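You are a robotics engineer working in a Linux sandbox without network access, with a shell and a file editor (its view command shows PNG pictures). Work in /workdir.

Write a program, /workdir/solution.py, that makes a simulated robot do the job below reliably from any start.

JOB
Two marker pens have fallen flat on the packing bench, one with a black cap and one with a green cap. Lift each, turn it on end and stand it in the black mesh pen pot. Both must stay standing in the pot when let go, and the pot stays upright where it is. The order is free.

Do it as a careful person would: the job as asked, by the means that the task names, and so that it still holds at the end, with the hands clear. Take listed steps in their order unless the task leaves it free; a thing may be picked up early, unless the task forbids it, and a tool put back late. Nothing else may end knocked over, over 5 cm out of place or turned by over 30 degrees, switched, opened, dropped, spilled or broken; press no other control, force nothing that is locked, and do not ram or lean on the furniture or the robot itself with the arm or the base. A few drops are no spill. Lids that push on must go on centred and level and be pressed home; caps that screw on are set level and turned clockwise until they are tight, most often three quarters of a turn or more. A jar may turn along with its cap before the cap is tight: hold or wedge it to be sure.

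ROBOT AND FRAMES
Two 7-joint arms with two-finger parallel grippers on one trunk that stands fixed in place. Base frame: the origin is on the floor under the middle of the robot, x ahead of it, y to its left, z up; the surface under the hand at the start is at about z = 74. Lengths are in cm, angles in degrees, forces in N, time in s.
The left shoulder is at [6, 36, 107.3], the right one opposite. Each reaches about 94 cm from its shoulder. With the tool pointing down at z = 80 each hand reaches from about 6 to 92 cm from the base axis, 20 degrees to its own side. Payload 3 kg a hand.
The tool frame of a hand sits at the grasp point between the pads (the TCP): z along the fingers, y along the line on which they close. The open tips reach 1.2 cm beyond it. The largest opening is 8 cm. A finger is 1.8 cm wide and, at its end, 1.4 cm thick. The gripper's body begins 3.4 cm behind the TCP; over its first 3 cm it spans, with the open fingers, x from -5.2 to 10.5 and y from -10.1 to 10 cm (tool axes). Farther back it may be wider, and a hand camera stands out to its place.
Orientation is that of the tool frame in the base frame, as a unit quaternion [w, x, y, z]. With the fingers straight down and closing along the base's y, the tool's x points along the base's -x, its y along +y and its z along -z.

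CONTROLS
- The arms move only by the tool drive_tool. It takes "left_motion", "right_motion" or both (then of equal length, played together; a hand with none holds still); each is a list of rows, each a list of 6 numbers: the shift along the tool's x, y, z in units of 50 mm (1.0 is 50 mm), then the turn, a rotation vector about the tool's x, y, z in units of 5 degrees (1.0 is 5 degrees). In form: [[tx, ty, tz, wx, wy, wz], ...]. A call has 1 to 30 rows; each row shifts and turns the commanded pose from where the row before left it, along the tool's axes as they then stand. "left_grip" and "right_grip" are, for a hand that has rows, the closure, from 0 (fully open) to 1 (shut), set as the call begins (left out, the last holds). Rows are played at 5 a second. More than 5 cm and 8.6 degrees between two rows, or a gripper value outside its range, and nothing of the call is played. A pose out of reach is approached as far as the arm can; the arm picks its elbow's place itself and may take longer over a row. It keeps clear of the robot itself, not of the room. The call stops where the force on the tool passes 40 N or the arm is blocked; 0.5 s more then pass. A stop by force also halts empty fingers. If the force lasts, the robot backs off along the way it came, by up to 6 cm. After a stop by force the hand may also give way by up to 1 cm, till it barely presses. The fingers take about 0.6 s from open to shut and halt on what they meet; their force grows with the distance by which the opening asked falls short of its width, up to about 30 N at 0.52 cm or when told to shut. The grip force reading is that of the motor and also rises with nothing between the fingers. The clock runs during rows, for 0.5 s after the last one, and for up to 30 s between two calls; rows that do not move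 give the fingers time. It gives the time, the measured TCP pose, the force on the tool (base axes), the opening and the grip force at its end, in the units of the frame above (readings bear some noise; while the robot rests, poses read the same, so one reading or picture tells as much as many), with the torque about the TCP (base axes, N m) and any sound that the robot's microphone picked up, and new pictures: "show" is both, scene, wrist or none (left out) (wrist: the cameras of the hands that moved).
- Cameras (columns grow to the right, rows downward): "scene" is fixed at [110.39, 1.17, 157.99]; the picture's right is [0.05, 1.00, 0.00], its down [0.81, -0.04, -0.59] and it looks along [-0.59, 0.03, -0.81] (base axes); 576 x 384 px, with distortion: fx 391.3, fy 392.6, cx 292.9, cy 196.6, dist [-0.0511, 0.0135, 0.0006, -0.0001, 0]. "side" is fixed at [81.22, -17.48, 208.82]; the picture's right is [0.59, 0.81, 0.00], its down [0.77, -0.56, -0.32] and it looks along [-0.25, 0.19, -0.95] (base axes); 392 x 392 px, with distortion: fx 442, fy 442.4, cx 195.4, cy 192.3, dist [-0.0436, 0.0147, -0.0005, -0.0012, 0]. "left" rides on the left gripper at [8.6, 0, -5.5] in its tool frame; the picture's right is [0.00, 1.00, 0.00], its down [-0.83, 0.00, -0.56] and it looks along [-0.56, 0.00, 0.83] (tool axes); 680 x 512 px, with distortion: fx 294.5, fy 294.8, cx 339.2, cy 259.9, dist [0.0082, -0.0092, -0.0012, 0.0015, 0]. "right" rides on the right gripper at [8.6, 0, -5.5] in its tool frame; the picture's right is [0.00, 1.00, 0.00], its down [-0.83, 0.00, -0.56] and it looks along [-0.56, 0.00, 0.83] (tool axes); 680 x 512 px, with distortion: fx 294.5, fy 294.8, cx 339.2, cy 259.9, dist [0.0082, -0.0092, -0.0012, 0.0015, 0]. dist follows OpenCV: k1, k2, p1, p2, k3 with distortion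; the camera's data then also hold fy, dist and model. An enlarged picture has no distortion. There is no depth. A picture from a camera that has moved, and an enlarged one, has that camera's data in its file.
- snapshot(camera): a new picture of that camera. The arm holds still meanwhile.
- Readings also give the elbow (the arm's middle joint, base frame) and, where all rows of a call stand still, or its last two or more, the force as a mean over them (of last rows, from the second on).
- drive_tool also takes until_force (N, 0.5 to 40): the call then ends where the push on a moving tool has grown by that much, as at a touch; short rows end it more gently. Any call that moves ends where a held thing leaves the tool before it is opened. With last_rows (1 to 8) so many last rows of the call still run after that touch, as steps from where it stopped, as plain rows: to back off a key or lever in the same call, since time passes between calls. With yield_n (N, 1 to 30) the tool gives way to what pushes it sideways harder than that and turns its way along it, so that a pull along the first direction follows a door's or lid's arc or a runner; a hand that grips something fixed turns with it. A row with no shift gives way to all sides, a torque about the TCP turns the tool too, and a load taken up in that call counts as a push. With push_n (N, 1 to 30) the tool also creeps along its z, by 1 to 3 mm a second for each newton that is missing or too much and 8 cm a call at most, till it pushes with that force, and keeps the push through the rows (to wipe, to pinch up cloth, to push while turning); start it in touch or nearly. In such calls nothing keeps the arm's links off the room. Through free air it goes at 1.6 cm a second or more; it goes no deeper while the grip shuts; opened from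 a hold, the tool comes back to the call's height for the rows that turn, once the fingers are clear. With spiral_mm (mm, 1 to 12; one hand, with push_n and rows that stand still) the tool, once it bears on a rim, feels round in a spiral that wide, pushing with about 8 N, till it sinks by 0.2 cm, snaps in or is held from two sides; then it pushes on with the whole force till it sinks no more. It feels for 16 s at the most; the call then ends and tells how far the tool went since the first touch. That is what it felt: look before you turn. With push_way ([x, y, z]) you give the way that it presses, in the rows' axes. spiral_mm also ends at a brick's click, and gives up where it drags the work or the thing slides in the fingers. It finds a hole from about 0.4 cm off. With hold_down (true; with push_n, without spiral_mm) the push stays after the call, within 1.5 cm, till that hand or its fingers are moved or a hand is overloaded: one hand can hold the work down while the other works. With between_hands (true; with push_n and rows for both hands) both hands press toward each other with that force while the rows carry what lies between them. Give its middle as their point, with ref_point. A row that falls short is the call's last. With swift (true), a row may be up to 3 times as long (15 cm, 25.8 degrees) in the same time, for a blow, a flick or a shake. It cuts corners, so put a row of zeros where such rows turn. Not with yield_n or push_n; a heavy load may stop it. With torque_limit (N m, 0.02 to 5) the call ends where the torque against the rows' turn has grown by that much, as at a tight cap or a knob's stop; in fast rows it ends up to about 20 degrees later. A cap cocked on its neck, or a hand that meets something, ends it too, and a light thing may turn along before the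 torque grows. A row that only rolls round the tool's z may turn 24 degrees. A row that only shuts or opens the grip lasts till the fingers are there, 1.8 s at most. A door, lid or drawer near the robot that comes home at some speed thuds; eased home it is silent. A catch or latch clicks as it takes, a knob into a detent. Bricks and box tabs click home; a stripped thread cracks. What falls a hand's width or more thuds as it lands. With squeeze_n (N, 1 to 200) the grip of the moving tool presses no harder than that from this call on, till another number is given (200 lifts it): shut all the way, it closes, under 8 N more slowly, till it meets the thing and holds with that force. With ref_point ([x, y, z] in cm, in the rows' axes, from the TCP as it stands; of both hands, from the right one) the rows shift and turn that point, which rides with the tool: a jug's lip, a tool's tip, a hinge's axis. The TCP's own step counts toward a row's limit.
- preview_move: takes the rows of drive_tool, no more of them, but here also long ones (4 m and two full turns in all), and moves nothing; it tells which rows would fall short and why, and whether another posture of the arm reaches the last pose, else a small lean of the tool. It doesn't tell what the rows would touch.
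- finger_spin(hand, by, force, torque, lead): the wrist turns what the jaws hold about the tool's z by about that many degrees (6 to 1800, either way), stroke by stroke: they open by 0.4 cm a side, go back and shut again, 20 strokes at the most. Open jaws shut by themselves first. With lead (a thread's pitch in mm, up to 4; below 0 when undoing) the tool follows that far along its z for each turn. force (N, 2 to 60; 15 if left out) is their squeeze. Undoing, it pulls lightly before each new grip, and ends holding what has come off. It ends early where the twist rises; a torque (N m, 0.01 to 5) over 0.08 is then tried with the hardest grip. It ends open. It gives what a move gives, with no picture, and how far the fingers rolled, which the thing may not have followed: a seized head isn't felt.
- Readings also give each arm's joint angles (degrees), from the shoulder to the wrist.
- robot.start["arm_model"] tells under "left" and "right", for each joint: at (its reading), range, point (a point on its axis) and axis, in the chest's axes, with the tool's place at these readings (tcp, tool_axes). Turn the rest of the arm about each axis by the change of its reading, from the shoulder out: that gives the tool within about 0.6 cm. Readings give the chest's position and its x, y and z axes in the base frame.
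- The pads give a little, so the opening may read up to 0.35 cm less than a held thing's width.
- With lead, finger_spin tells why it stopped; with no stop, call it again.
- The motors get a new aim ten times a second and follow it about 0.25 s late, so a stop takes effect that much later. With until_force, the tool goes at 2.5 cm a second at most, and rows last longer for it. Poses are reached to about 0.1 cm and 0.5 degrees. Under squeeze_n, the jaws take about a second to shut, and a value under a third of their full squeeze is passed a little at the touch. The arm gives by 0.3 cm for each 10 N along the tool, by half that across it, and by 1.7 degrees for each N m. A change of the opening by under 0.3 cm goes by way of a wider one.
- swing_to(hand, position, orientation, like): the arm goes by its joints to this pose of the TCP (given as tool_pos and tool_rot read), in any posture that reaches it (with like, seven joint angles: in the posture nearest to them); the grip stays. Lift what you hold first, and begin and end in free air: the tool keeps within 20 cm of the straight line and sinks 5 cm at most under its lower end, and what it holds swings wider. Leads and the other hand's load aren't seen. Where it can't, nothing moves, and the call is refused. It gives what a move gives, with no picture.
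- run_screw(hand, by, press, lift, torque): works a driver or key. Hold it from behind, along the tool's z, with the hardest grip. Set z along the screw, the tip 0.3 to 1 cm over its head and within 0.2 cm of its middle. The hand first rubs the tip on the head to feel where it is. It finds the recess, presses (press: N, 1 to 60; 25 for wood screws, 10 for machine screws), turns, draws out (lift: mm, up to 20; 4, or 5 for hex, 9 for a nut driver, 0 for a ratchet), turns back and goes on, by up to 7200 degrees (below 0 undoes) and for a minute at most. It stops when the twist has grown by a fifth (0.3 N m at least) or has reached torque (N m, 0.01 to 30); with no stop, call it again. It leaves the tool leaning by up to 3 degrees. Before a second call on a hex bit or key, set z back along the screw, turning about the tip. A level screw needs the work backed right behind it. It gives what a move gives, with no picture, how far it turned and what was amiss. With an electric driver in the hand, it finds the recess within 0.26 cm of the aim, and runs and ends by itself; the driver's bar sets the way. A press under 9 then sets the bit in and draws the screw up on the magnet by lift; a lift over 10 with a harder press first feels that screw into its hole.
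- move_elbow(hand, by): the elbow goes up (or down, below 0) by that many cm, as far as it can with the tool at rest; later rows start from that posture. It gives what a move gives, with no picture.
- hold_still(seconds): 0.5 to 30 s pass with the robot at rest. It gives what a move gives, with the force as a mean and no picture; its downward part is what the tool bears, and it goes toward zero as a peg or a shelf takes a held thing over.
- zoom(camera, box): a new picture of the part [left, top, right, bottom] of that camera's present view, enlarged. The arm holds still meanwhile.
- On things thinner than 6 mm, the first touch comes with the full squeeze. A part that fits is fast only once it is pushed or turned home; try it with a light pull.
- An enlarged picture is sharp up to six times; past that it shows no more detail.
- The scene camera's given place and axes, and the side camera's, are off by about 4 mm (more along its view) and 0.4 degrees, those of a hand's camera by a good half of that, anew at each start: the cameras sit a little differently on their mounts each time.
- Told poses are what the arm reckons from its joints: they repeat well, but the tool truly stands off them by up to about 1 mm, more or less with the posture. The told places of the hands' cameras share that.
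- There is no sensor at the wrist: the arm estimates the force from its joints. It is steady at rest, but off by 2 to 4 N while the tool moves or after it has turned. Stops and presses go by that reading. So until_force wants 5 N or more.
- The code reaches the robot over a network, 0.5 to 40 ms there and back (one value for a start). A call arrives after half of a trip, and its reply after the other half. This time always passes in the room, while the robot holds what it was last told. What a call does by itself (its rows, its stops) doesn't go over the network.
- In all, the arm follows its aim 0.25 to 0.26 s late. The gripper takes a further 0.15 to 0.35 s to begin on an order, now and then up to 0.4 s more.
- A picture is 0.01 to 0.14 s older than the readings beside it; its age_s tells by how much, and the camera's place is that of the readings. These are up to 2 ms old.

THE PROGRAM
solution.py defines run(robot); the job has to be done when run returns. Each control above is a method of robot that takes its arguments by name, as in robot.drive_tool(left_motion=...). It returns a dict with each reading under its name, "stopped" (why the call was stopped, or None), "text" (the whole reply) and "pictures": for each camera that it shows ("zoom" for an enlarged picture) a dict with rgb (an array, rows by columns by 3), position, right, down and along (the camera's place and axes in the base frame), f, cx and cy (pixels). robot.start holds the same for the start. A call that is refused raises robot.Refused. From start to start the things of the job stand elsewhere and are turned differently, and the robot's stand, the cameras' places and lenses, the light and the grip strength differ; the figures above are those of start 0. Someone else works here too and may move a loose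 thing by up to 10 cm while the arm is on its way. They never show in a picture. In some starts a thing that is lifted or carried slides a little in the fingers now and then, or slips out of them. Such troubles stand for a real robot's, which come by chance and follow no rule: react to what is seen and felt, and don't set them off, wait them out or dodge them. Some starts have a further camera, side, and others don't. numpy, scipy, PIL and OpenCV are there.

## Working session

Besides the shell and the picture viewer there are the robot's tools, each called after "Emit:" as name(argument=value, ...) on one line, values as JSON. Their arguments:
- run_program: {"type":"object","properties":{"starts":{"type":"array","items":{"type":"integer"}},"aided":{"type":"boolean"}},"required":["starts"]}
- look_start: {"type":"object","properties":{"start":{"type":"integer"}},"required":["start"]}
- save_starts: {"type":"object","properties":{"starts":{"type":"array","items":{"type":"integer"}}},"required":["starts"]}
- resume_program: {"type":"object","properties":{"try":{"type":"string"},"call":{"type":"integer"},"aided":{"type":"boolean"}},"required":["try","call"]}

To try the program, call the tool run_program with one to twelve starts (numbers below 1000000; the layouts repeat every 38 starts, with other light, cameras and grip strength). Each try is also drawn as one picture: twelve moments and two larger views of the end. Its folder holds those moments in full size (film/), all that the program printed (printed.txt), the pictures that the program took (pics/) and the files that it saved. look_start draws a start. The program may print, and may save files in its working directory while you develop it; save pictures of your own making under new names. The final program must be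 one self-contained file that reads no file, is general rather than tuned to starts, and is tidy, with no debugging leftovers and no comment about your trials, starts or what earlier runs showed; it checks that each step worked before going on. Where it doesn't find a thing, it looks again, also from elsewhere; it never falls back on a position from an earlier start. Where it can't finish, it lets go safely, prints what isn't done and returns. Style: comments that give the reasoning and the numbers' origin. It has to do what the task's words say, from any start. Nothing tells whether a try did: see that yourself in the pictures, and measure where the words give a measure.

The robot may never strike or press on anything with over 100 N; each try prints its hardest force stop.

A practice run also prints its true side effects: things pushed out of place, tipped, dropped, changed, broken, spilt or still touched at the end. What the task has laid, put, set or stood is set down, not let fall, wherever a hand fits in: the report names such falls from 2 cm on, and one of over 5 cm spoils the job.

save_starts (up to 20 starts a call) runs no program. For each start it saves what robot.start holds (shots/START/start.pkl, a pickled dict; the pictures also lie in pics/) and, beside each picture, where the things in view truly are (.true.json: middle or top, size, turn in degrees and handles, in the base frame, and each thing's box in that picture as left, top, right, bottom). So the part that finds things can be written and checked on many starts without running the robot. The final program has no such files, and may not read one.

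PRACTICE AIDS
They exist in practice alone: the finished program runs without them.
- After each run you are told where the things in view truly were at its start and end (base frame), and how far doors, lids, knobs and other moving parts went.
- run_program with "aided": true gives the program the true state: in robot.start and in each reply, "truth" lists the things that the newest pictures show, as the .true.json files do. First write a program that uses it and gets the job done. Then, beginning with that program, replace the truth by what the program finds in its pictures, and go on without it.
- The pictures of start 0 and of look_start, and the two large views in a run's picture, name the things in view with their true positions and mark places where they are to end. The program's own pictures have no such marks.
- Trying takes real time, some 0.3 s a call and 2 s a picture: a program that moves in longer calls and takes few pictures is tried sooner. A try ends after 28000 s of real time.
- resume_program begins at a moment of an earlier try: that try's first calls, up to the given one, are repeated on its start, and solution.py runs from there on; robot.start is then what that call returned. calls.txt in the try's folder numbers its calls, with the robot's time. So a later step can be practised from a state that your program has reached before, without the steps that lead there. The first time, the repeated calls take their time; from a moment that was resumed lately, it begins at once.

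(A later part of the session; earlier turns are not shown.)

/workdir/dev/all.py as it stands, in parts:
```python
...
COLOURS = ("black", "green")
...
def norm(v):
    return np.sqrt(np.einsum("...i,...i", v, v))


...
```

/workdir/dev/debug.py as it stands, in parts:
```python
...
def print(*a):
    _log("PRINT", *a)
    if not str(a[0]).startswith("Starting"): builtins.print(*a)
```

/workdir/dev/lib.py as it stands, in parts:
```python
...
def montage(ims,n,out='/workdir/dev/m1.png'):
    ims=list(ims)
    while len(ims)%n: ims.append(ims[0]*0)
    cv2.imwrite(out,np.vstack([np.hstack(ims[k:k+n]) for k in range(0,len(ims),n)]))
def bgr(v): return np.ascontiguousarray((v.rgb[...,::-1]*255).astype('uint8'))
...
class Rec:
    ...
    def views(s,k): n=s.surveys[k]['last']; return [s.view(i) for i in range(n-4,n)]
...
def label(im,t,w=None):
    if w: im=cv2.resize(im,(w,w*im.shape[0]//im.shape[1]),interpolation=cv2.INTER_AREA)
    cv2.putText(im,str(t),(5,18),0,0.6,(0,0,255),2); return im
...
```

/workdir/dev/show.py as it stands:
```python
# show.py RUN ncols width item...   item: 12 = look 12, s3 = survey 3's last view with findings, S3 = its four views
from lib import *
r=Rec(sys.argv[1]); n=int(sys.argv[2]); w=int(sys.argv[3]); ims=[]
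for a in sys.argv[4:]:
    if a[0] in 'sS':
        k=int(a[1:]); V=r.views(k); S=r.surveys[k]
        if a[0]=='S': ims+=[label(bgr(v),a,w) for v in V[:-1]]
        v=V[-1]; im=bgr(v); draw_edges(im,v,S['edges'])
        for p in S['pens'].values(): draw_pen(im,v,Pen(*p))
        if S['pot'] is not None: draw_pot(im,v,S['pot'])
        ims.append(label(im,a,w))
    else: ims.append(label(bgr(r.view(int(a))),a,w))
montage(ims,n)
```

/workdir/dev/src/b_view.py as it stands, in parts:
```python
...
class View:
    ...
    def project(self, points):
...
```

```bash
cd /workdir && for s in 4 6 16 12 18; do echo == $s; grep -n -B14 -m1 "! find" runs/008_start$s/log.txt | grep -v "drive\|swing" | cut -c1-260; grep "survey ->" runs/008_start$s/log.txt | tail -2 | cut -c1-330; done
```

```text
== 4
165- 166.8     fit_pen  -> (Pen([ 71.69 -23.15  78.75] yaw108 rise-56), 0.25) [0.2s] green
166- 166.8   survey -> None [9.3s] #7 pot [ 68.64 -18.42] blackPen([ 70.24 -19.97  81.17] yaw141 rise-77) standing ['black'] || mar[70.2, -19.9, 81.1]y139t78 mar[66.5, -18.2, 81.1]y-4t90 pen[68.6, -18.4, 78.9]y-164t0
169- 180.3     look 43 mar[70.2, -19.9, 81.1]y139t78 mar[66.5, -18.2, 81.1]y-4t90
172- 185.4     look 44 mar[70.2, -19.9, 81.1]y139t78 mar[66.5, -18.2, 81.1]y-4t90 pen[68.6, -18.4, 78.9]y-164t0
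175- 189.5     look 45 mar[70.2, -19.9, 81.1]y139t78 mar[66.5, -18.2, 81.1]y-4t90
178- 192.8     look 46 mar[70.2, -19.9, 81.1]y139t78 mar[66.5, -18.2, 81.1]y-4t90
179: 192.8 ! find Impasse('it is nowhere to be seen')
 129.6   survey -> None [2.2s] #6 pot [ 68.51 -18.31] greenPen([ 54.36 -28.04  74.9 ] yaw-116 rise0) blackPen([ 70.19 -19.95  81.28] yaw139 rise-77) standing ['black'] || mar[70.2, -19.9, 81.1]y139t78 mar[54.2, -28.0, 74.9]y-116t0 pen[68.6, -18.4, 78.9]y-164t0
 166.8   survey -> None [9.3s] #7 pot [ 68.64 -18.42] blackPen([ 70.24 -19.97  81.17] yaw141 rise-77) standing ['black'] || mar[70.2, -19.9, 81.1]y139t78 mar[66.5, -18.2, 81.1]y-4t90 pen[68.6, -18.4, 78.9]y-164t0
== 6
133- 123.7     fit_pen  -> (Pen([77.98  4.46 81.26] yaw4 rise90), 0.91) [0.3s] green
134- 123.7     fit_pen  -> (Pen([80.04  4.08 81.98] yaw174 rise68), 0.49) [0.3s] green
135- 123.7   survey -> None [9.0s] #5 pot [79.89  3.82] greenPen([77.98  4.46 81.26] yaw4 rise90) standing ['green'] || mar[80.4, 3.5, 81.1]y-19t90 mar[78.1, 4.3, 81.1]y33t90 pen[80.0, 3.9, 78.9]y-105t0
137- 134.3     look 32 mar[80.4, 3.5, 81.1]y-19t90 mar[78.1, 4.3, 81.1]y33t90 pen[80.0, 3.9, 78.9]y-105t0
140- 139.3     look 33 mar[80.4, 3.5, 81.1]y-19t90 mar[78.1, 4.3, 81.1]y33t90
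143- 143.8     look 34 mar[80.4, 3.5, 81.1]y-19t90 mar[78.1, 4.3, 81.1]y33t90
146- 147.2     look 35 mar[80.4, 3.5, 81.1]y-19t90 mar[78.1, 4.3, 81.1]y33t90
147: 147.2 ! find Impasse('it is nowhere to be seen')
 113.2   survey -> None [4.0s] #4 pot [79.87  3.83] greenPen([78.    4.44 81.25] yaw-35 rise90) standing ['green'] || mar[80.4, 3.5, 81.1]y-19t90 mar[78.1, 4.3, 81.1]y33t90 pen[80.0, 3.9, 78.9]y-105t0
 123.7   survey -> None [9.0s] #5 pot [79.89  3.82] greenPen([77.98  4.46 81.26] yaw4 rise90) standing ['green'] || mar[80.4, 3.5, 81.1]y-19t90 mar[78.1, 4.3, 81.1]y33t90 pen[80.0, 3.9, 78.9]y-105t0
== 16
367- 352.1     fit_pen  -> (Pen([76.75 18.42 83.86] yaw123 rise2), 0.34) [0.3s] green
368- 352.1     fit_pen  -> (Pen([73.69 18.08 84.85] yaw64 rise-27), 0.30) [0.2s] green
369- 352.1   survey -> None [8.0s] #15 pot [76.44 23.76] blackPen([77.38 23.91 81.25] yaw139 rise89) standing ['black'] || mar[77.2, 23.9, 81.1]y-15t90 mar[73.7, 22.9, 81.7]y-48t90 pen[76.4, 23.9, 78.9]y-123t0
371- 361.8     look 88 mar[77.2, 23.9, 81.1]y-15t90 mar[73.7, 22.9, 81.7]y-48t90 pen[76.4, 23.9, 78.9]y-123t0
374- 367.2     look 89 mar[77.2, 23.9, 81.1]y-15t90 mar[73.7, 22.9, 81.7]y-48t90
377- 372.2     look 90 mar[77.2, 23.9, 81.1]y-15t90 mar[73.7, 22.9, 81.7]y-48t90
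380- 376.0     look 91 mar[77.2, 23.9, 81.1]y-15t90 mar[73.7, 22.9, 81.7]y-48t90
381: 376.0 ! find Impasse('it is nowhere to be seen')
 311.5   survey -> None [3.7s] #14 pot [76.37 23.78] blackPen([77.28 23.95 81.18] yaw27 rise90) greenPen([75.77 14.94 74.9 ] yaw-160 rise0) standing ['black'] || mar[77.2, 23.9, 81.1]y-15t90 mar[75.7, 15.1, 75.0]y-160t72 pen[76.4, 23.9, 78.9]y-123t0
 352.1   survey -> None [8.0s] #15 pot [76.44 23.76] blackPen([77.38 23.91 81.25] yaw139 rise89) standing ['black'] || mar[77.2, 23.9, 81.1]y-15t90 mar[73.7, 22.9, 81.7]y-48t90 pen[76.4, 23.9, 78.9]y-123t0
== 12
106- 108.8     fit_pen  -> (Pen([ 67.79 -29.88  83.41] yaw-116 rise-21), 0.50) [0.2s] black
107- 108.8   survey -> None [2.8s] #4 pot [84.94 -2.62]  standing [] || mar[85.2, -5.0, 81.1]y-94t83 mar[86.0, -1.7, 81.1]y10t90
110- 116.4     look 28 mar[85.2, -5.0, 81.1]y-94t83 mar[86.0, -1.7, 81.1]y10t90
113- 122.4     look 29 mar[85.2, -5.0, 81.1]y-94t83 mar[86.0, -1.7, 81.1]y10t90
116- 127.5     look 30 mar[85.2, -5.0, 81.1]y-94t83 mar[86.0, -1.7, 81.1]y10t90
119- 131.9     look 31 mar[85.2, -5.0, 81.1]y-94t83 mar[86.0, -1.7, 81.1]y10t90
120: 131.9 ! find Impasse('it is nowhere to be seen')
 108.8   survey -> None [2.8s] #4 pot [84.94 -2.62]  standing [] || mar[85.2, -5.0, 81.1]y-94t83 mar[86.0, -1.7, 81.1]y10t90
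 141.7   survey -> None [9.8s] #5 pot [84.96 -2.84] blackPen([85.31 -5.   81.38] yaw-95 rise77) greenPen([86.   -1.86 81.32] yaw135 rise-90) standing ['black', 'green'] || mar[85.2, -5.0, 81.1]y-94t83 mar[86.0, -1.7, 81.1]y10t90 pen[84.9, -2.8, 78.9]y69t0
== 18
181- 175.4     fit_pen  -> (Pen([ 66.42 -43.29  76.39] yaw63 rise16), 0.60) [0.3s] black
182- 175.4   survey -> None [7.1s] #7 pot [ 74.92 -15.34]  standing [] || mar[76.9, -17.0, 81.1]y150t75 mar[77.3, -15.4, 80.9]y148t102 pen[75.4, -15.6, 78.9]y78t0
185- 186.3     look 42 mar[76.9, -17.0, 81.1]y150t75 mar[77.3, -15.4, 80.9]y148t102
188- 192.3     look 43 mar[76.9, -17.0, 81.1]y150t75 mar[77.3, -15.4, 80.9]y148t102 pen[75.4, -15.6, 78.9]y78t0
191- 197.5     look 44 mar[76.9, -17.0, 81.1]y150t75 mar[77.3, -15.4, 80.9]y148t102
194- 202.6     look 45 mar[76.9, -17.0, 81.1]y150t75 mar[77.3, -15.4, 80.9]y148t102
195: 202.6 ! find Impasse('it is nowhere to be seen')
 175.4   survey -> None [7.1s] #7 pot [ 74.92 -15.34]  standing [] || mar[76.9, -17.0, 81.1]y150t75 mar[77.3, -15.4, 80.9]y148t102 pen[75.4, -15.6, 78.9]y78t0
 212.3   survey -> None [4.0s] #8 pot [ 75.4  -15.67] blackPen([ 76.72 -17.15  81.2 ] yaw149 rise-74) greenPen([ 76.85 -16.    81.52] yaw123 rise-67) standing ['black', 'green'] || mar[76.9, -17.0, 81.1]y150t75 mar[77.3, -15.4, 80.9]y148t102 pen[75.4, -15.6, 78.9]y78t0
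```

```bash
cd /workdir/dev && cat > crop.py <<'E'
# crop.py RUN:survey ... : the four views of each survey, cropped round the pot
from lib import *
ims=[]
for a in sys.argv[1:]:
    run,k=a.split(':'); r=Rec(run); S=r.surveys[int(k)]
    for v in r.views(int(k)):
        c=v.project(np.r_[S['pot'],82.][None])[0].astype(int); im=cv2.copyMakeBorder(bgr(v),200,200,200,200,0)
        ims.append(label(cv2.resize(im[c[1]+100:c[1]+300,c[0]+100:c[0]+300],(280,280),interpolation=cv2.INTER_CUBIC),a[4:]))
montage(ims,4)
E
python crop.py 008_start4:7 008_start6:5 008_start16:15 008_start18:8
```

```text
(no output)
```

View /workdir/dev/m1.png

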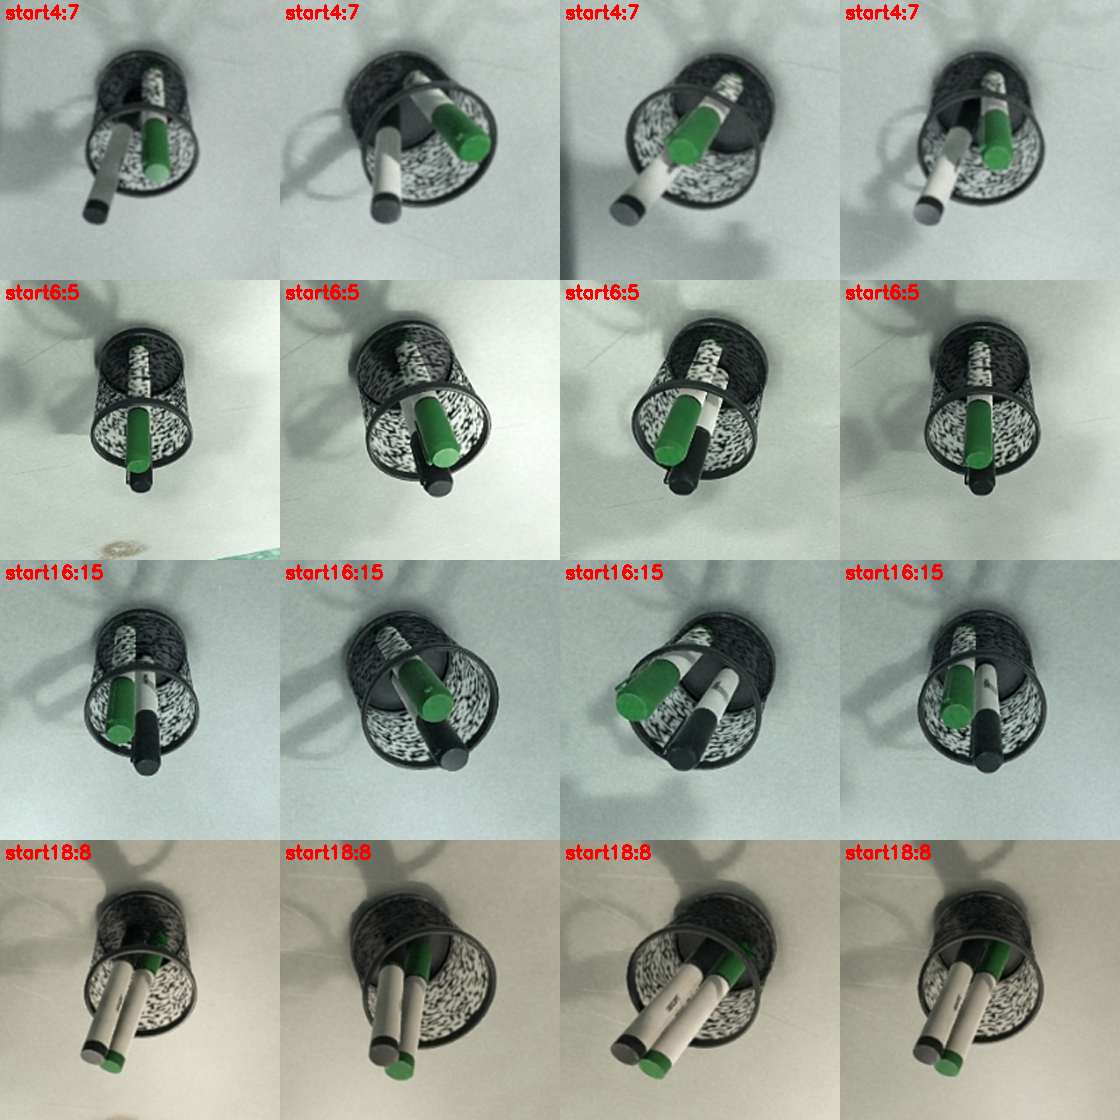

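```bash
cd /workdir && grep "survey ->" runs/008_start7/log.txt | sed 's/survey -> None//' | cut -c1-300 | awk '{print}' | sed 's/  */ /g'
```

```text
 12.2 [2.8s] #0 pot [78.32 24.91] standing [] || mar[56.4, 39.8, 74.9]y-19t0 mar[85.3, -20.7, 74.9]y66t0 pen[78.2, 25.0, 78.9]y-68t0
 23.0 [1.2s] #1 pot [78.32 24.91] blackPen([56.53 39.88 74.9 ] yaw-18 rise0) standing [] || mar[56.4, 39.8, 74.9]y-19t0 mar[85.3, -20.7, 74.9]y66t0 pen[78.2, 25.0, 78.9]y-68t0
 48.9 [1.2s] #2 pot [78.32 24.91] blackPen([58.01 39.81 74.9 ] yaw-17 rise0) standing [] || mar[57.9, 39.7, 74.9]y-17t18 mar[85.3, -20.7, 74.9]y66t0 pen[78.2, 25.0, 78.9]y-68t0
 82.5 [3.2s] #3 pot [78.32 24.92] blackPen([79.4 24.79 81.53] yaw174 rise89) standing ['black'] || mar[79.4, 24.7, 81.1]y-21t90 mar[85.3, -20.7, 74.9]y66t0 pen[78.2, 25.0, 78.9]y-68t0
 95.8 [1.7s] #4 pot [78.32 24.92] blackPen([79.4 24.79 81.53] yaw174 rise89) greenPen([ 85.03 -20.66 74.9 ] yaw67 rise0) standing ['black'] || mar[79.4, 24.7, 81.1]y-21t90 mar[85.3, -20.7, 74.9]y66t0
 109.9 [0.6s] #5 pot [78.32 24.92] blackPen([79.4 24.79 81.53] yaw174 rise89) greenPen([ 85.03 -20.66 74.9 ] yaw67 rise0) standing ['black'] || mar[79.4, 24.7, 81.1]y-21t90 mar[85.3, -20.7, 74.9]y66t0 pen[78.2, 25.0, 78.9]y-68t0
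 121.7 [1.8s] #6 pot [78.32 24.92] blackPen([79.4 24.79 81.53] yaw174 rise89) greenPen([ 85.1 -20.66 74.9 ] yaw67 rise0) standing ['black'] || mar[79.4, 24.7, 81.1]y-21t90 mar[85.3, -20.7, 74.9]y66t0
 150.6 [1.8s] #7 pot [78.32 24.92] blackPen([79.4 24.79 81.53] yaw174 rise89) greenPen([ 85.43 -20.13 74.9 ] yaw65 rise0) standing ['black'] || mar[79.4, 24.7, 81.1]y-21t90 mar[85.6, -20.2, 74.9]y65t0
 159.3 [1.8s] #8 pot [78.32 24.92] blackPen([79.4 24.79 81.53] yaw174 rise89) greenPen([ 85.34 -20.11 74.9 ] yaw66 rise0) standing ['black'] || mar[79.4, 24.7, 81.1]y-21t90 mar[85.6, -20.2, 74.9]y65t0
 188.1 [1.8s] #9 pot [78.32 24.92] blackPen([ 83.69 -23.93 74.9 ] yaw-115 rise0) greenPen([ 85.41 -20.22 74.9 ] yaw66 rise0) standing [] || mar[79.4, 24.7, 81.1]y-21t90 mar[85.5, -20.3, 74.9]y66t0
 196.7 [1.9s] #10 pot [78.32 24.92] greenPen([ 85.27 -20.2 74.9 ] yaw67 rise0) standing [] || mar[79.4, 24.7, 81.1]y-21t90 mar[85.5, -20.3, 74.9]y66t0
 225.6 [5.0s] #11 pot [78.32 24.92] greenPen([ 86.89 -16.85 74.9 ] yaw63 rise0) standing [] || mar[79.4, 24.7, 81.1]y-21t90 mar[87.2, -16.9, 74.9]y61t0
 259.4 [1.9s] #12 pot [78.32 24.92] greenPen([ 86.91 -16.86 74.9 ] yaw63 rise0) standing [] || mar[79.4, 24.7, 81.1]y-21t90 mar[87.2, -16.9, 74.9]y61t0
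 299.0 [1.8s] #13 pot [78.32 24.92] blackPen([58.18 0.03 74.9 ] yaw98 rise0) greenPen([59.05 0.09 74.9 ] yaw90 rise0) standing [] || mar[79.4, 24.7, 81.1]y-21t90 mar[59.2, 0.2, 74.9]y90t0 pen[78.2, 25.0, 78.9]y-68t0
 324.9 [1.9s] #14 pot [78.32 24.92] blackPen([58.12 -0.57 74.9 ] yaw101 rise0) greenPen([59.01 -0.5 74.9 ] yaw92 rise0) standing [] || mar[79.4, 24.7, 81.1]y-21t90 mar[59.1, -0.3, 74.9]y92t0 pen[78.2, 25.0, 78.9]y-68t0
 350.8 [1.7s] #15 pot [78.32 24.92] blackPen([58.12 -1.06 74.9 ] yaw102 rise0) greenPen([59. -0.99 74.9 ] yaw94 rise0) standing [] || mar[79.4, 24.7, 81.1]y-21t90 mar[59.1, -0.8, 74.9]y93t0 pen[78.2, 25.0, 78.9]y-68t0
 377.2 [1.5s] #16 pot [78.32 24.92] blackPen([58.68 -1.79 74.9 ] yaw105 rise0) greenPen([59.54 -1.69 74.9 ] yaw96 rise0) standing [] || mar[79.4, 24.7, 81.1]y-21t90 mar[59.6, -1.5, 74.9]y96t18 pen[78.2, 25.0, 78.9]y-68t0
 411.9 [3.5s] #17 pot [86.03 23.8 ] blackPen([58.68 -1.79 74.9 ] yaw105 rise0) greenPen([75.82 23.89 74.9 ] yaw153 rise0) standing [] || mar[85.4, 23.5, 80.5]y178t119 mar[75.8, 24.1, 74.9]y154t0 pen[86.0, 23.8, 78.9]y-66t0
 445.6 [3.4s] #18 pot [86.03 23.84] blackPen([58.68 -1.79 74.9 ] yaw105 rise0) greenPen([75.72 23.93 74.9 ] yaw155 rise0) standing [] || mar[85.4, 23.5, 80.5]y178t119 mar[75.7, 24.1, 74.9]y155t0 pen[86.0, 23.8, 78.9]y-66t0
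 479.8 [3.4s] #19 pot [85.99 23.8 ] blackPen([58.68 -1.79 74.9 ] yaw105 rise0) greenPen([81.94 8.95 74.9 ] yaw-65 rise0) standing [] || mar[85.4, 23.5, 80.5]y178t119 mar[81.7, 9.0, 74.8]y-65t54 pen[86.0, 23.8, 78.9]y-66t0
 489.8 [2.9s] #20 pot [85.99 23.8 ] blackPen([58.68 -1.79 74.9 ] yaw105 rise0) greenPen([81.86 8.99 74.9 ] yaw-65 rise0) standing [] || mar[85.4, 23.5, 80.5]y178t119 mar[81.7, 9.0, 74.8]y-65t54 pen[86.0, 23.8, 78.9]y-66t0
 514.1 [2.9s] #21 pot [85.99 23.8 ] blackPen([58.68 -1.79 74.9 ] yaw105 rise0) greenPen([81.85 8.98 74.9 ] yaw-65 rise0) standing [] || mar[85.4, 23.5, 80.5]y178t119 mar[81.7, 9.0, 74.8]y-65t54 pen[86.0, 23.8, 78.9]y-66t0
 546.8 [1.4s] #22 pot [85.99 23.8 ] blackPen([58.68 -1.79 74.9 ] yaw105 rise0) greenPen([58.85 12.07 74.9 ] yaw-29 rise0) standing [] || mar[85.4, 23.5, 80.5]y178t119 mar[58.7, 12.0, 74.8]y-30t54 pen[86.0, 23.8, 78.9]y-66t0
 580.2 [6.5s] #23 pot [85.01 23.44] blackPen([58.68 -1.79 74.9 ] yaw105 rise0) standing [] || mar[83.9, 22.8, 80.6]y153t120 mar[84.9, 24.4, 80.6]y154t109 pen[85.0, 23.5, 78.9]y-67t0
 612.9 [1.5s] #24 pot [85.01 23.44] standing [] || mar[83.9, 22.8, 80.6]y153t120 mar[84.9, 24.4, 80.6]y154t109
```

```bash
cd /workdir && awk '$1>=377 && $1<=402' runs/008_start7/log.txt | grep -v "fit_pen\|survey ->" | cut -c1-250 | sed 's/  */ /g'; echo; awk '$1>=556 && $1<=572' runs/008_start7/log.txt | grep -v "fit_pen\|survey ->" | cut -c1-290| sed 's/  */ /g'; for s in 12 16; do grep -B6 -A2 "force on" runs/008_start$s/log.txt | cut -c1-290| sed 's/  */ /g'; done
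```

```text
 377.2 . drive l 4 [56.71, 4.33, 101.02] q [32, 14, 0, 110, 0, 60, 0] gap 8.01 0.0 F [2.6, -0.3, 1.3] 
 377.2 > move_pen green
 377.2 plan_move -> Plan(left [ 60.12 -6.86 75.7 -83.57 -33. 0. ] gap3.1 pot=True [79.6 25.29 86.66 16.3 50. 0. ]) [0.5s] 
 381.5 . swing l 0 [60.13, -6.9, 98.0] q [47, 53, -4, 51, -18, 102, -40] gap 8.01 0.0 F [-2.1, 2.1, 0.5] 
 381.5 > pick_up 
 383.1 . drive l 5 [60.06, -6.8, 82.6] q [46, 62, -3, 56, -18, 88, -35] gap 3.12 0.1 F [-1.4, 3.3, 1.9] 
 383.1 look 100 mar[79.4, 24.7, 81.1]y-21t90 mar[59.6, -1.5, 74.9]y96t18 pen[78.2, 25.0, 78.9]y-68t0
 386.8 . drive l 15 [60.16, -6.67, 78.36] q [46, 68, -3, 52, -17, 87, -33] gap 3.12 0.1 F [2.6, -1.0, -1.3] 
 386.8 look 101 mar[79.4, 24.7, 81.1]y-21t90 mar[59.6, -1.5, 74.9]y96t18 pen[78.2, 25.0, 78.9]y-68t0
 389.4 . drive l 10 [60.0, -6.76, 75.68] q [45, 70, -3, 51, -17, 85, -32] gap 3.12 0.0 F [-1.0, 0.3, 1.5] 
 389.4 look 102 mar[79.4, 24.7, 81.1]y-21t90 mar[59.6, -1.5, 74.9]y96t18 pen[78.2, 25.0, 78.9]y-68t0
 390.7 . drive l 1 [60.0, -6.76, 75.68] q [45, 70, -3, 51, -17, 85, -32] gap 1.59 35.9 F [-1.2, 0.2, 2.0] 
 390.7 > stand_up 
 395.1 . drive l 19 [75.0, 16.46, 101.4] q [47, 26, -32, 107, -14, 24, 48] gap 1.59 36.3 F [2.4, -2.9, 1.1] 
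 395.1 look 103 mar[79.4, 24.7, 81.1]y-21t90 mar[74.0, 16.3, 96.0]y-165t72 pen[78.2, 25.0, 78.9]y-68t0
 395.1 fit_held_pen -> (Pen([3.7 0.04 3.72] yaw-0 rise37), 0.98) [0.1s] 
 395.1 fit_pot -> ([78.27 24.95], 0.37) [0.0s] 
 395.1 pose_in_pot -> [79.67 24.68 86.64 -8.7 46.14 0. ] [0.2s] 
 398.1 . drive l 11 [79.56, 24.74, 90.18] q [10, 39, -2, 109, -8, -14, 8] gap 1.56 36.0 F [2.1, -0.7, 1.6] 
 400.1 . drive l 4 [79.61, 24.74, 86.68] q [10, 44, -3, 107, -7, -17, 8] gap 1.56 35.9 F [0.0, 0.6, 0.4] 
 401.0 . drive l 1 [79.63, 24.67, 86.62] q [11, 44, -4, 107, -7, -17, 8] gap 3.04 0.0 F [0.4, -0.6, -2.3] 

 556.4 . drive l 15 [62.62, 9.97, 78.24] q [25, 67, 2, 54, -4, 101, -3] gap 4.29 0.1 F [0.4, 1.0, 0.3] 
 556.4 look 141 mar[85.4, 23.5, 80.5]y178t119 mar[58.7, 12.0, 74.8]y-30t54 pen[86.0, 23.8, 78.9]y-66t0
 559.0 . drive l 10 [62.53, 10.0, 75.67] q [25, 70, 2, 52, -4, 100, -3] gap 4.29 0.0 F [-0.8, 0.7, 2.0] 
 559.0 look 142 mar[85.4, 23.5, 80.5]y178t119 mar[58.7, 12.0, 74.8]y-30t54 pen[86.0, 23.8, 78.9]y-66t0
 560.3 . drive l 1 [62.53, 10.01, 75.68] q [25, 70, 2, 52, -4, 100, -3] gap 1.72 36.0 F [-0.9, 1.1, 2.2] 
 560.3 > stand_up 
 563.8 . drive l 15 [79.27, 17.59, 100.46] q [20, 28, -7, 102, -1, 18, 7] gap 1.72 36.2 F [-0.1, 0.2, 1.6] 
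 563.8 look 143 mar[85.4, 23.5, 80.5]y178t119 mar[79.0, 17.6, 96.1]y-10t82 pen[86.0, 23.8, 78.9]y-66t0
 563.8 fit_held_pen -> (Pen([ 2.73 -0. 3.29] yaw-179 rise-44), 0.96) [0.1s] 
 563.8 fit_pot -> ([85.9 23.68], 0.41) [0.0s] 
 563.8 pose_in_pot -> [87.47 23.52 85.67 -8.67 39.46 0. ] [0.2s] 
 566.6 . drive l 10 [87.49, 23.45, 89.18] q [10, 50, -2, 85, 3, 5, -2] gap 1.72 36.6 F [0.4, -0.1, 0.7] 
 568.9 . drive l 4 [87.44, 23.38, 86.25] q [10, 54, -1, 84, 3, 3, -2] gap 1.72 35.6 F [-1.3, -0.2, 2.6] stopped in row 4 (left hand): the force on the tool changed by as much as was asked; the commanded pose now lies on the row's line, as far along as the tool got 
 570.0 . drive l 1 [87.38, 23.34, 86.22] q [10, 54, -1, 84, 3, 3, -2] gap 3.02 0.0 F [-0.4, -0.4, 2.5] 
 571.4 . drive l 4 [84.36, 23.79, 90.19] q [10, 44, -1, 95, 3, 1, -2] gap 3.02 0.1 F [1.3, 0.5, 1.0] 
 571.4 > find green
 571.4 > survey [85.99 23.8 ] green
 91.7 . drive r 15 [76.85, 1.66, 101.5] q [34, 36, -8, 88, 2, 24, 4] gap 1.59 35.2 F [1.4, 0.0, -2.8] 
 91.7 look 23 mar[86.5, -3.7, 81.1]y-27t76 mar[76.2, 1.5, 96.1]y-154t75 pen[84.8, -2.6, 78.9]y70t0
 91.7 fit_held_pen -> (Pen([ 3.41 -0.14 3.98] yaw-1 rise41), 0.95) [0.1s] 
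 91.7 fit_pot -> ([84.94 -2.72], 0.35) [0.0s] 
 91.7 pose_in_pot -> [86.07 -1.86 86.64 22.92 42.24 0. ] [0.2s] 
 94.6 . drive r 10 [86.14, -2.06, 90.13] q [25, 59, -2, 69, 5, 10, -3] gap 1.59 35.4 F [-0.4, 1.1, 0.1] 
 96.8 . drive r 4 [86.16, -1.94, 87.45] q [25, 62, -2, 67, 5, 8, -3] gap 1.59 34.2 F [1.2, -2.1, 0.9] stopped in row 4 (right hand): the force on the tool changed by as much as was asked; the commanded pose now lies on the row's line, as far along as the tool got 
 97.8 . drive r 1 [86.14, -1.93, 87.42] q [25, 62, -2, 67, 5, 8, -3] gap 2.99 0.0 F [1.3, -1.0, 0.1] 
 99.1 . drive r 4 [83.29, -3.16, 91.33] q [25, 51, -2, 82, 5, 5, -3] gap 2.99 0.1 F [1.9, -1.9, -2.8] 
 334.3 . drive l 30 [69.17, 14.52, 100.47] q [70, 24, -52, 119, -5, 20, 44] gap 1.7 33.0 F [-1.2, -0.8, 6.5] 
 334.3 look 83 mar[77.2, 23.9, 81.1]y-15t90 mar[68.9, 14.4, 96.0]y12t85 pen[76.4, 23.9, 78.9]y-123t0
 334.3 fit_held_pen -> (Pen([ 2.15 -0.01 4.25] yaw-180 rise-38), 0.96) [0.1s] 
 334.3 fit_pot -> ([76.41 23.73], 0.49) [0.0s] 
 334.3 pose_in_pot -> [72.83 22.82 85.82 15.15 50.33 0. ] [0.1s] 
 337.1 . drive l 10 [72.81, 22.81, 89.24] q [63, 49, -53, 122, -4, -15, 54] gap 1.7 33.4 F [-0.2, -1.0, 5.9] 
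 339.4 . drive l 4 [72.85, 22.68, 86.18] q [61, 54, -51, 121, -2, -17, 55] gap 1.7 33.2 F [0.3, 0.3, 0.8] stopped in row 4 (left hand): the force on the tool changed by as much as was asked; the commanded pose now lies on the row's line, as far along as the tool got 
 340.8 . drive l 1 [72.85, 22.68, 86.18] q [61, 54, -51, 121, -2, -17, 55] gap 3.0 0.1 F [-0.2, 0.1, -0.2] 
 342.1 . drive l 4 [69.97, 21.96, 90.15] q [69, 47, -56, 128, -1, -16, 53] gap 3.0 0.0 F [-0.9, 0.4, 0.4] 
```

```bash
cd /workdir/dev && awk '$1==188.1 || $1==299.0 || $1==411.9' ../runs/008_start7/log.txt | grep fit_pen | sed 's/  */ /g'; python show.py 008_start7 2 680 s9 s13 s17 s23
```

```text
 188.1 fit_pen -> (Pen([ 83.63 -23.9 74.99] yaw-115 rise1), 0.70) [0.3s] black
 188.1 fit_pen -> (Pen([ 83.63 -23.91 74.99] yaw-115 rise0), 0.70) [0.2s] black
 188.1 fit_pen -> (Pen([ 85.34 -20.21 75.01] yaw66 rise1), 1.01) [0.2s] green
 188.1 fit_pen -> (Pen([ 85.32 -20.21 75. ] yaw67 rise2), 1.01) [0.2s] green
 299.0 fit_pen -> (Pen([58.33 -0.07 74.41] yaw98 rise-5), 0.73) [0.3s] black
 299.0 fit_pen -> (Pen([59.91 0.04 75.15] yaw81 rise1), 0.64) [0.2s] black
 299.0 fit_pen -> (Pen([59.03 0.11 74.97] yaw90 rise-1), 1.04) [0.2s] green
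 299.0 fit_pen -> (Pen([59.11 0.05 74.76] yaw90 rise-1), 1.03) [0.2s] green
 411.9 fit_pen -> (Pen([79.61 23.52 74.29] yaw-15 rise-11), 0.68) [0.2s] black
 411.9 fit_pen -> (Pen([79.55 25.28 75.66] yaw7 rise3), 0.59) [0.2s] black
 411.9 fit_pen -> (Pen([86.22 24.11 80.49] yaw-100 rise-79), 0.60) [0.2s] black
 411.9 fit_pen -> (Pen([91.05 25.98 85.29] yaw-175 rise-58), 0.51) [0.2s] black
 411.9 fit_pen -> (Pen([75.78 23.9 75.06] yaw153 rise0), 0.98) [0.2s] green
 411.9 fit_pen -> (Pen([76.03 24.93 73.57] yaw170 rise13), 0.68) [0.2s] green
```

View /workdir/dev/m1.png

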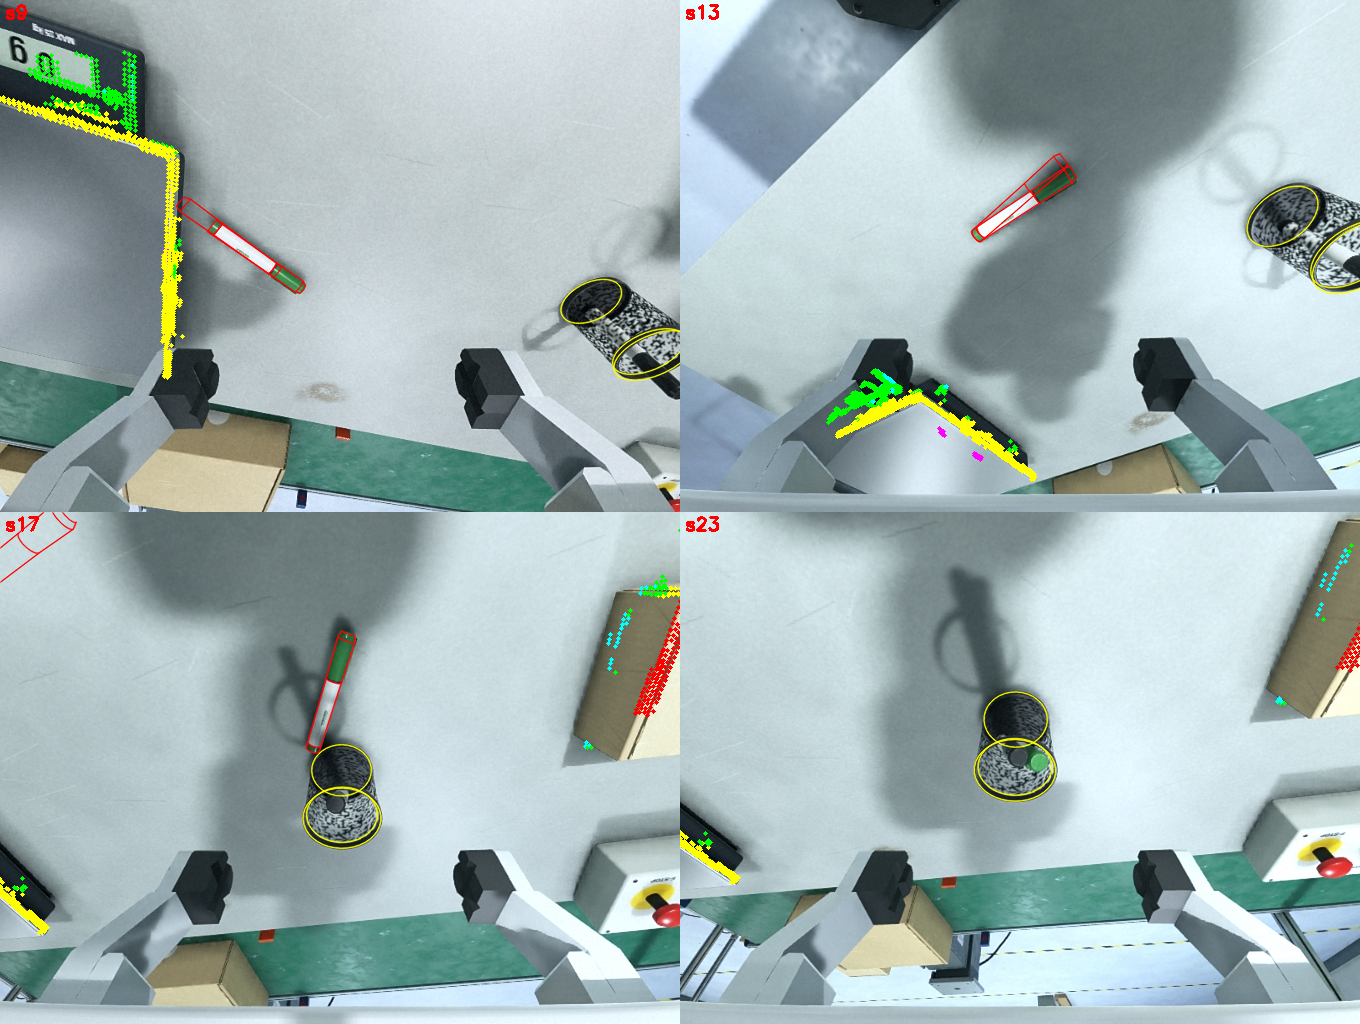

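```bash
cd /workdir/dev && cat > stand_data.py <<'E'
from lib import *
def cases(pattern):
    out=[]
    for d in sorted(glob.glob('/workdir/runs/'+pattern)):
        if not os.path.exists(d+'/rec.pkl'): continue
        r=Rec(os.path.basename(d)); prev=None
        for k,S in enumerate(r.surveys):
            if S['pot'] is None or norm(S['pot']-S['place'])>8 or not S['truth']: continue
            T=[np.array(t['centre']) for t in S['truth'] if t['name']=='marker pen']
            inp=[c for c in T if c[2]>79.5 and norm(c[:2]-S['pot'])<4]
            if len(T)<2 and inp: 
                if len(S['pens'])==0: continue
                T={min(S['pens'],key=lambda c:norm(S['pens'][c][0]-inp[0])):inp[0]}
            else: T={c:p for c,p in zip(COLOURS,T) if any(p is q for q in inp)}
            out.append((r,k,S['pot'],T))
    return out
if __name__=='__main__':
    C=cases('00[78]*'); print(len(C),[sum(len(c[3])==n for c in C) for n in range(3)])
E
python stand_data.py; ls ../runs/008_start1/pics | tail -5; cat ../runs/008_start1/pics/$(ls ../runs/008_start1/pics | grep json | tail -1) | head -c 600
```

```text
46 [13, 20, 13]
168_right.png
170_right.json
170_right.png
172_right.json
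172_right.png
{"position": [65.61, -26.47, 104.3], "right": [-0.157, 0.9876, 0.0022], "down": [0.6663, 0.1041, 0.7384], "along": [0.729, 0.1174, -0.6743], "f": 294.5, "cx": 339.2, "cy": 259.9, "fy": 294.8, "dist": [0.0082, -0.0092, -0.0012, 0.0015, 0], "model": "radial", "age_s": 0.097}
```

```bash
cd /workdir/dev && cat > t_stand.py <<'E'
from stand_data import *
import copy
def through(view,pot,k):
    v=copy.copy(view); v.__dict__.pop('_tones',None); v._slopes={}
    if k:
        v.rgb=cv2.morphologyEx(v.rgb,cv2.MORPH_CLOSE,cv2.getStructuringElement(cv2.MORPH_ELLIPSE,(k,k))) if k>0 else cv2.medianBlur(v.rgb,-k)
    v.grey=(v.rgb[...,0]+v.rgb[...,2])/2
    return v
if __name__=='__main__':
    ims=[]
    for run,k in(('008_start4',7),('008_start6',5),('008_start7',23),('008_start12',4)):
        r=Rec(run); S=r.surveys[k]; V=r.views(k)
        for v in [V[0],V[2],through(V[0],S['pot'],5),through(V[2],S['pot'],5)]:
            c=v.project(np.r_[S['pot'],82.][None])[0].astype(int); im=cv2.copyMakeBorder(bgr(v),200,200,200,200,0)
            ims.append(cv2.resize(im[c[1]+110:c[1]+290,c[0]+110:c[0]+290],(270,270),interpolation=cv2.INTER_CUBIC))
    montage(ims[:12],4)
E
python t_stand.py
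```

```text
(no output)
```

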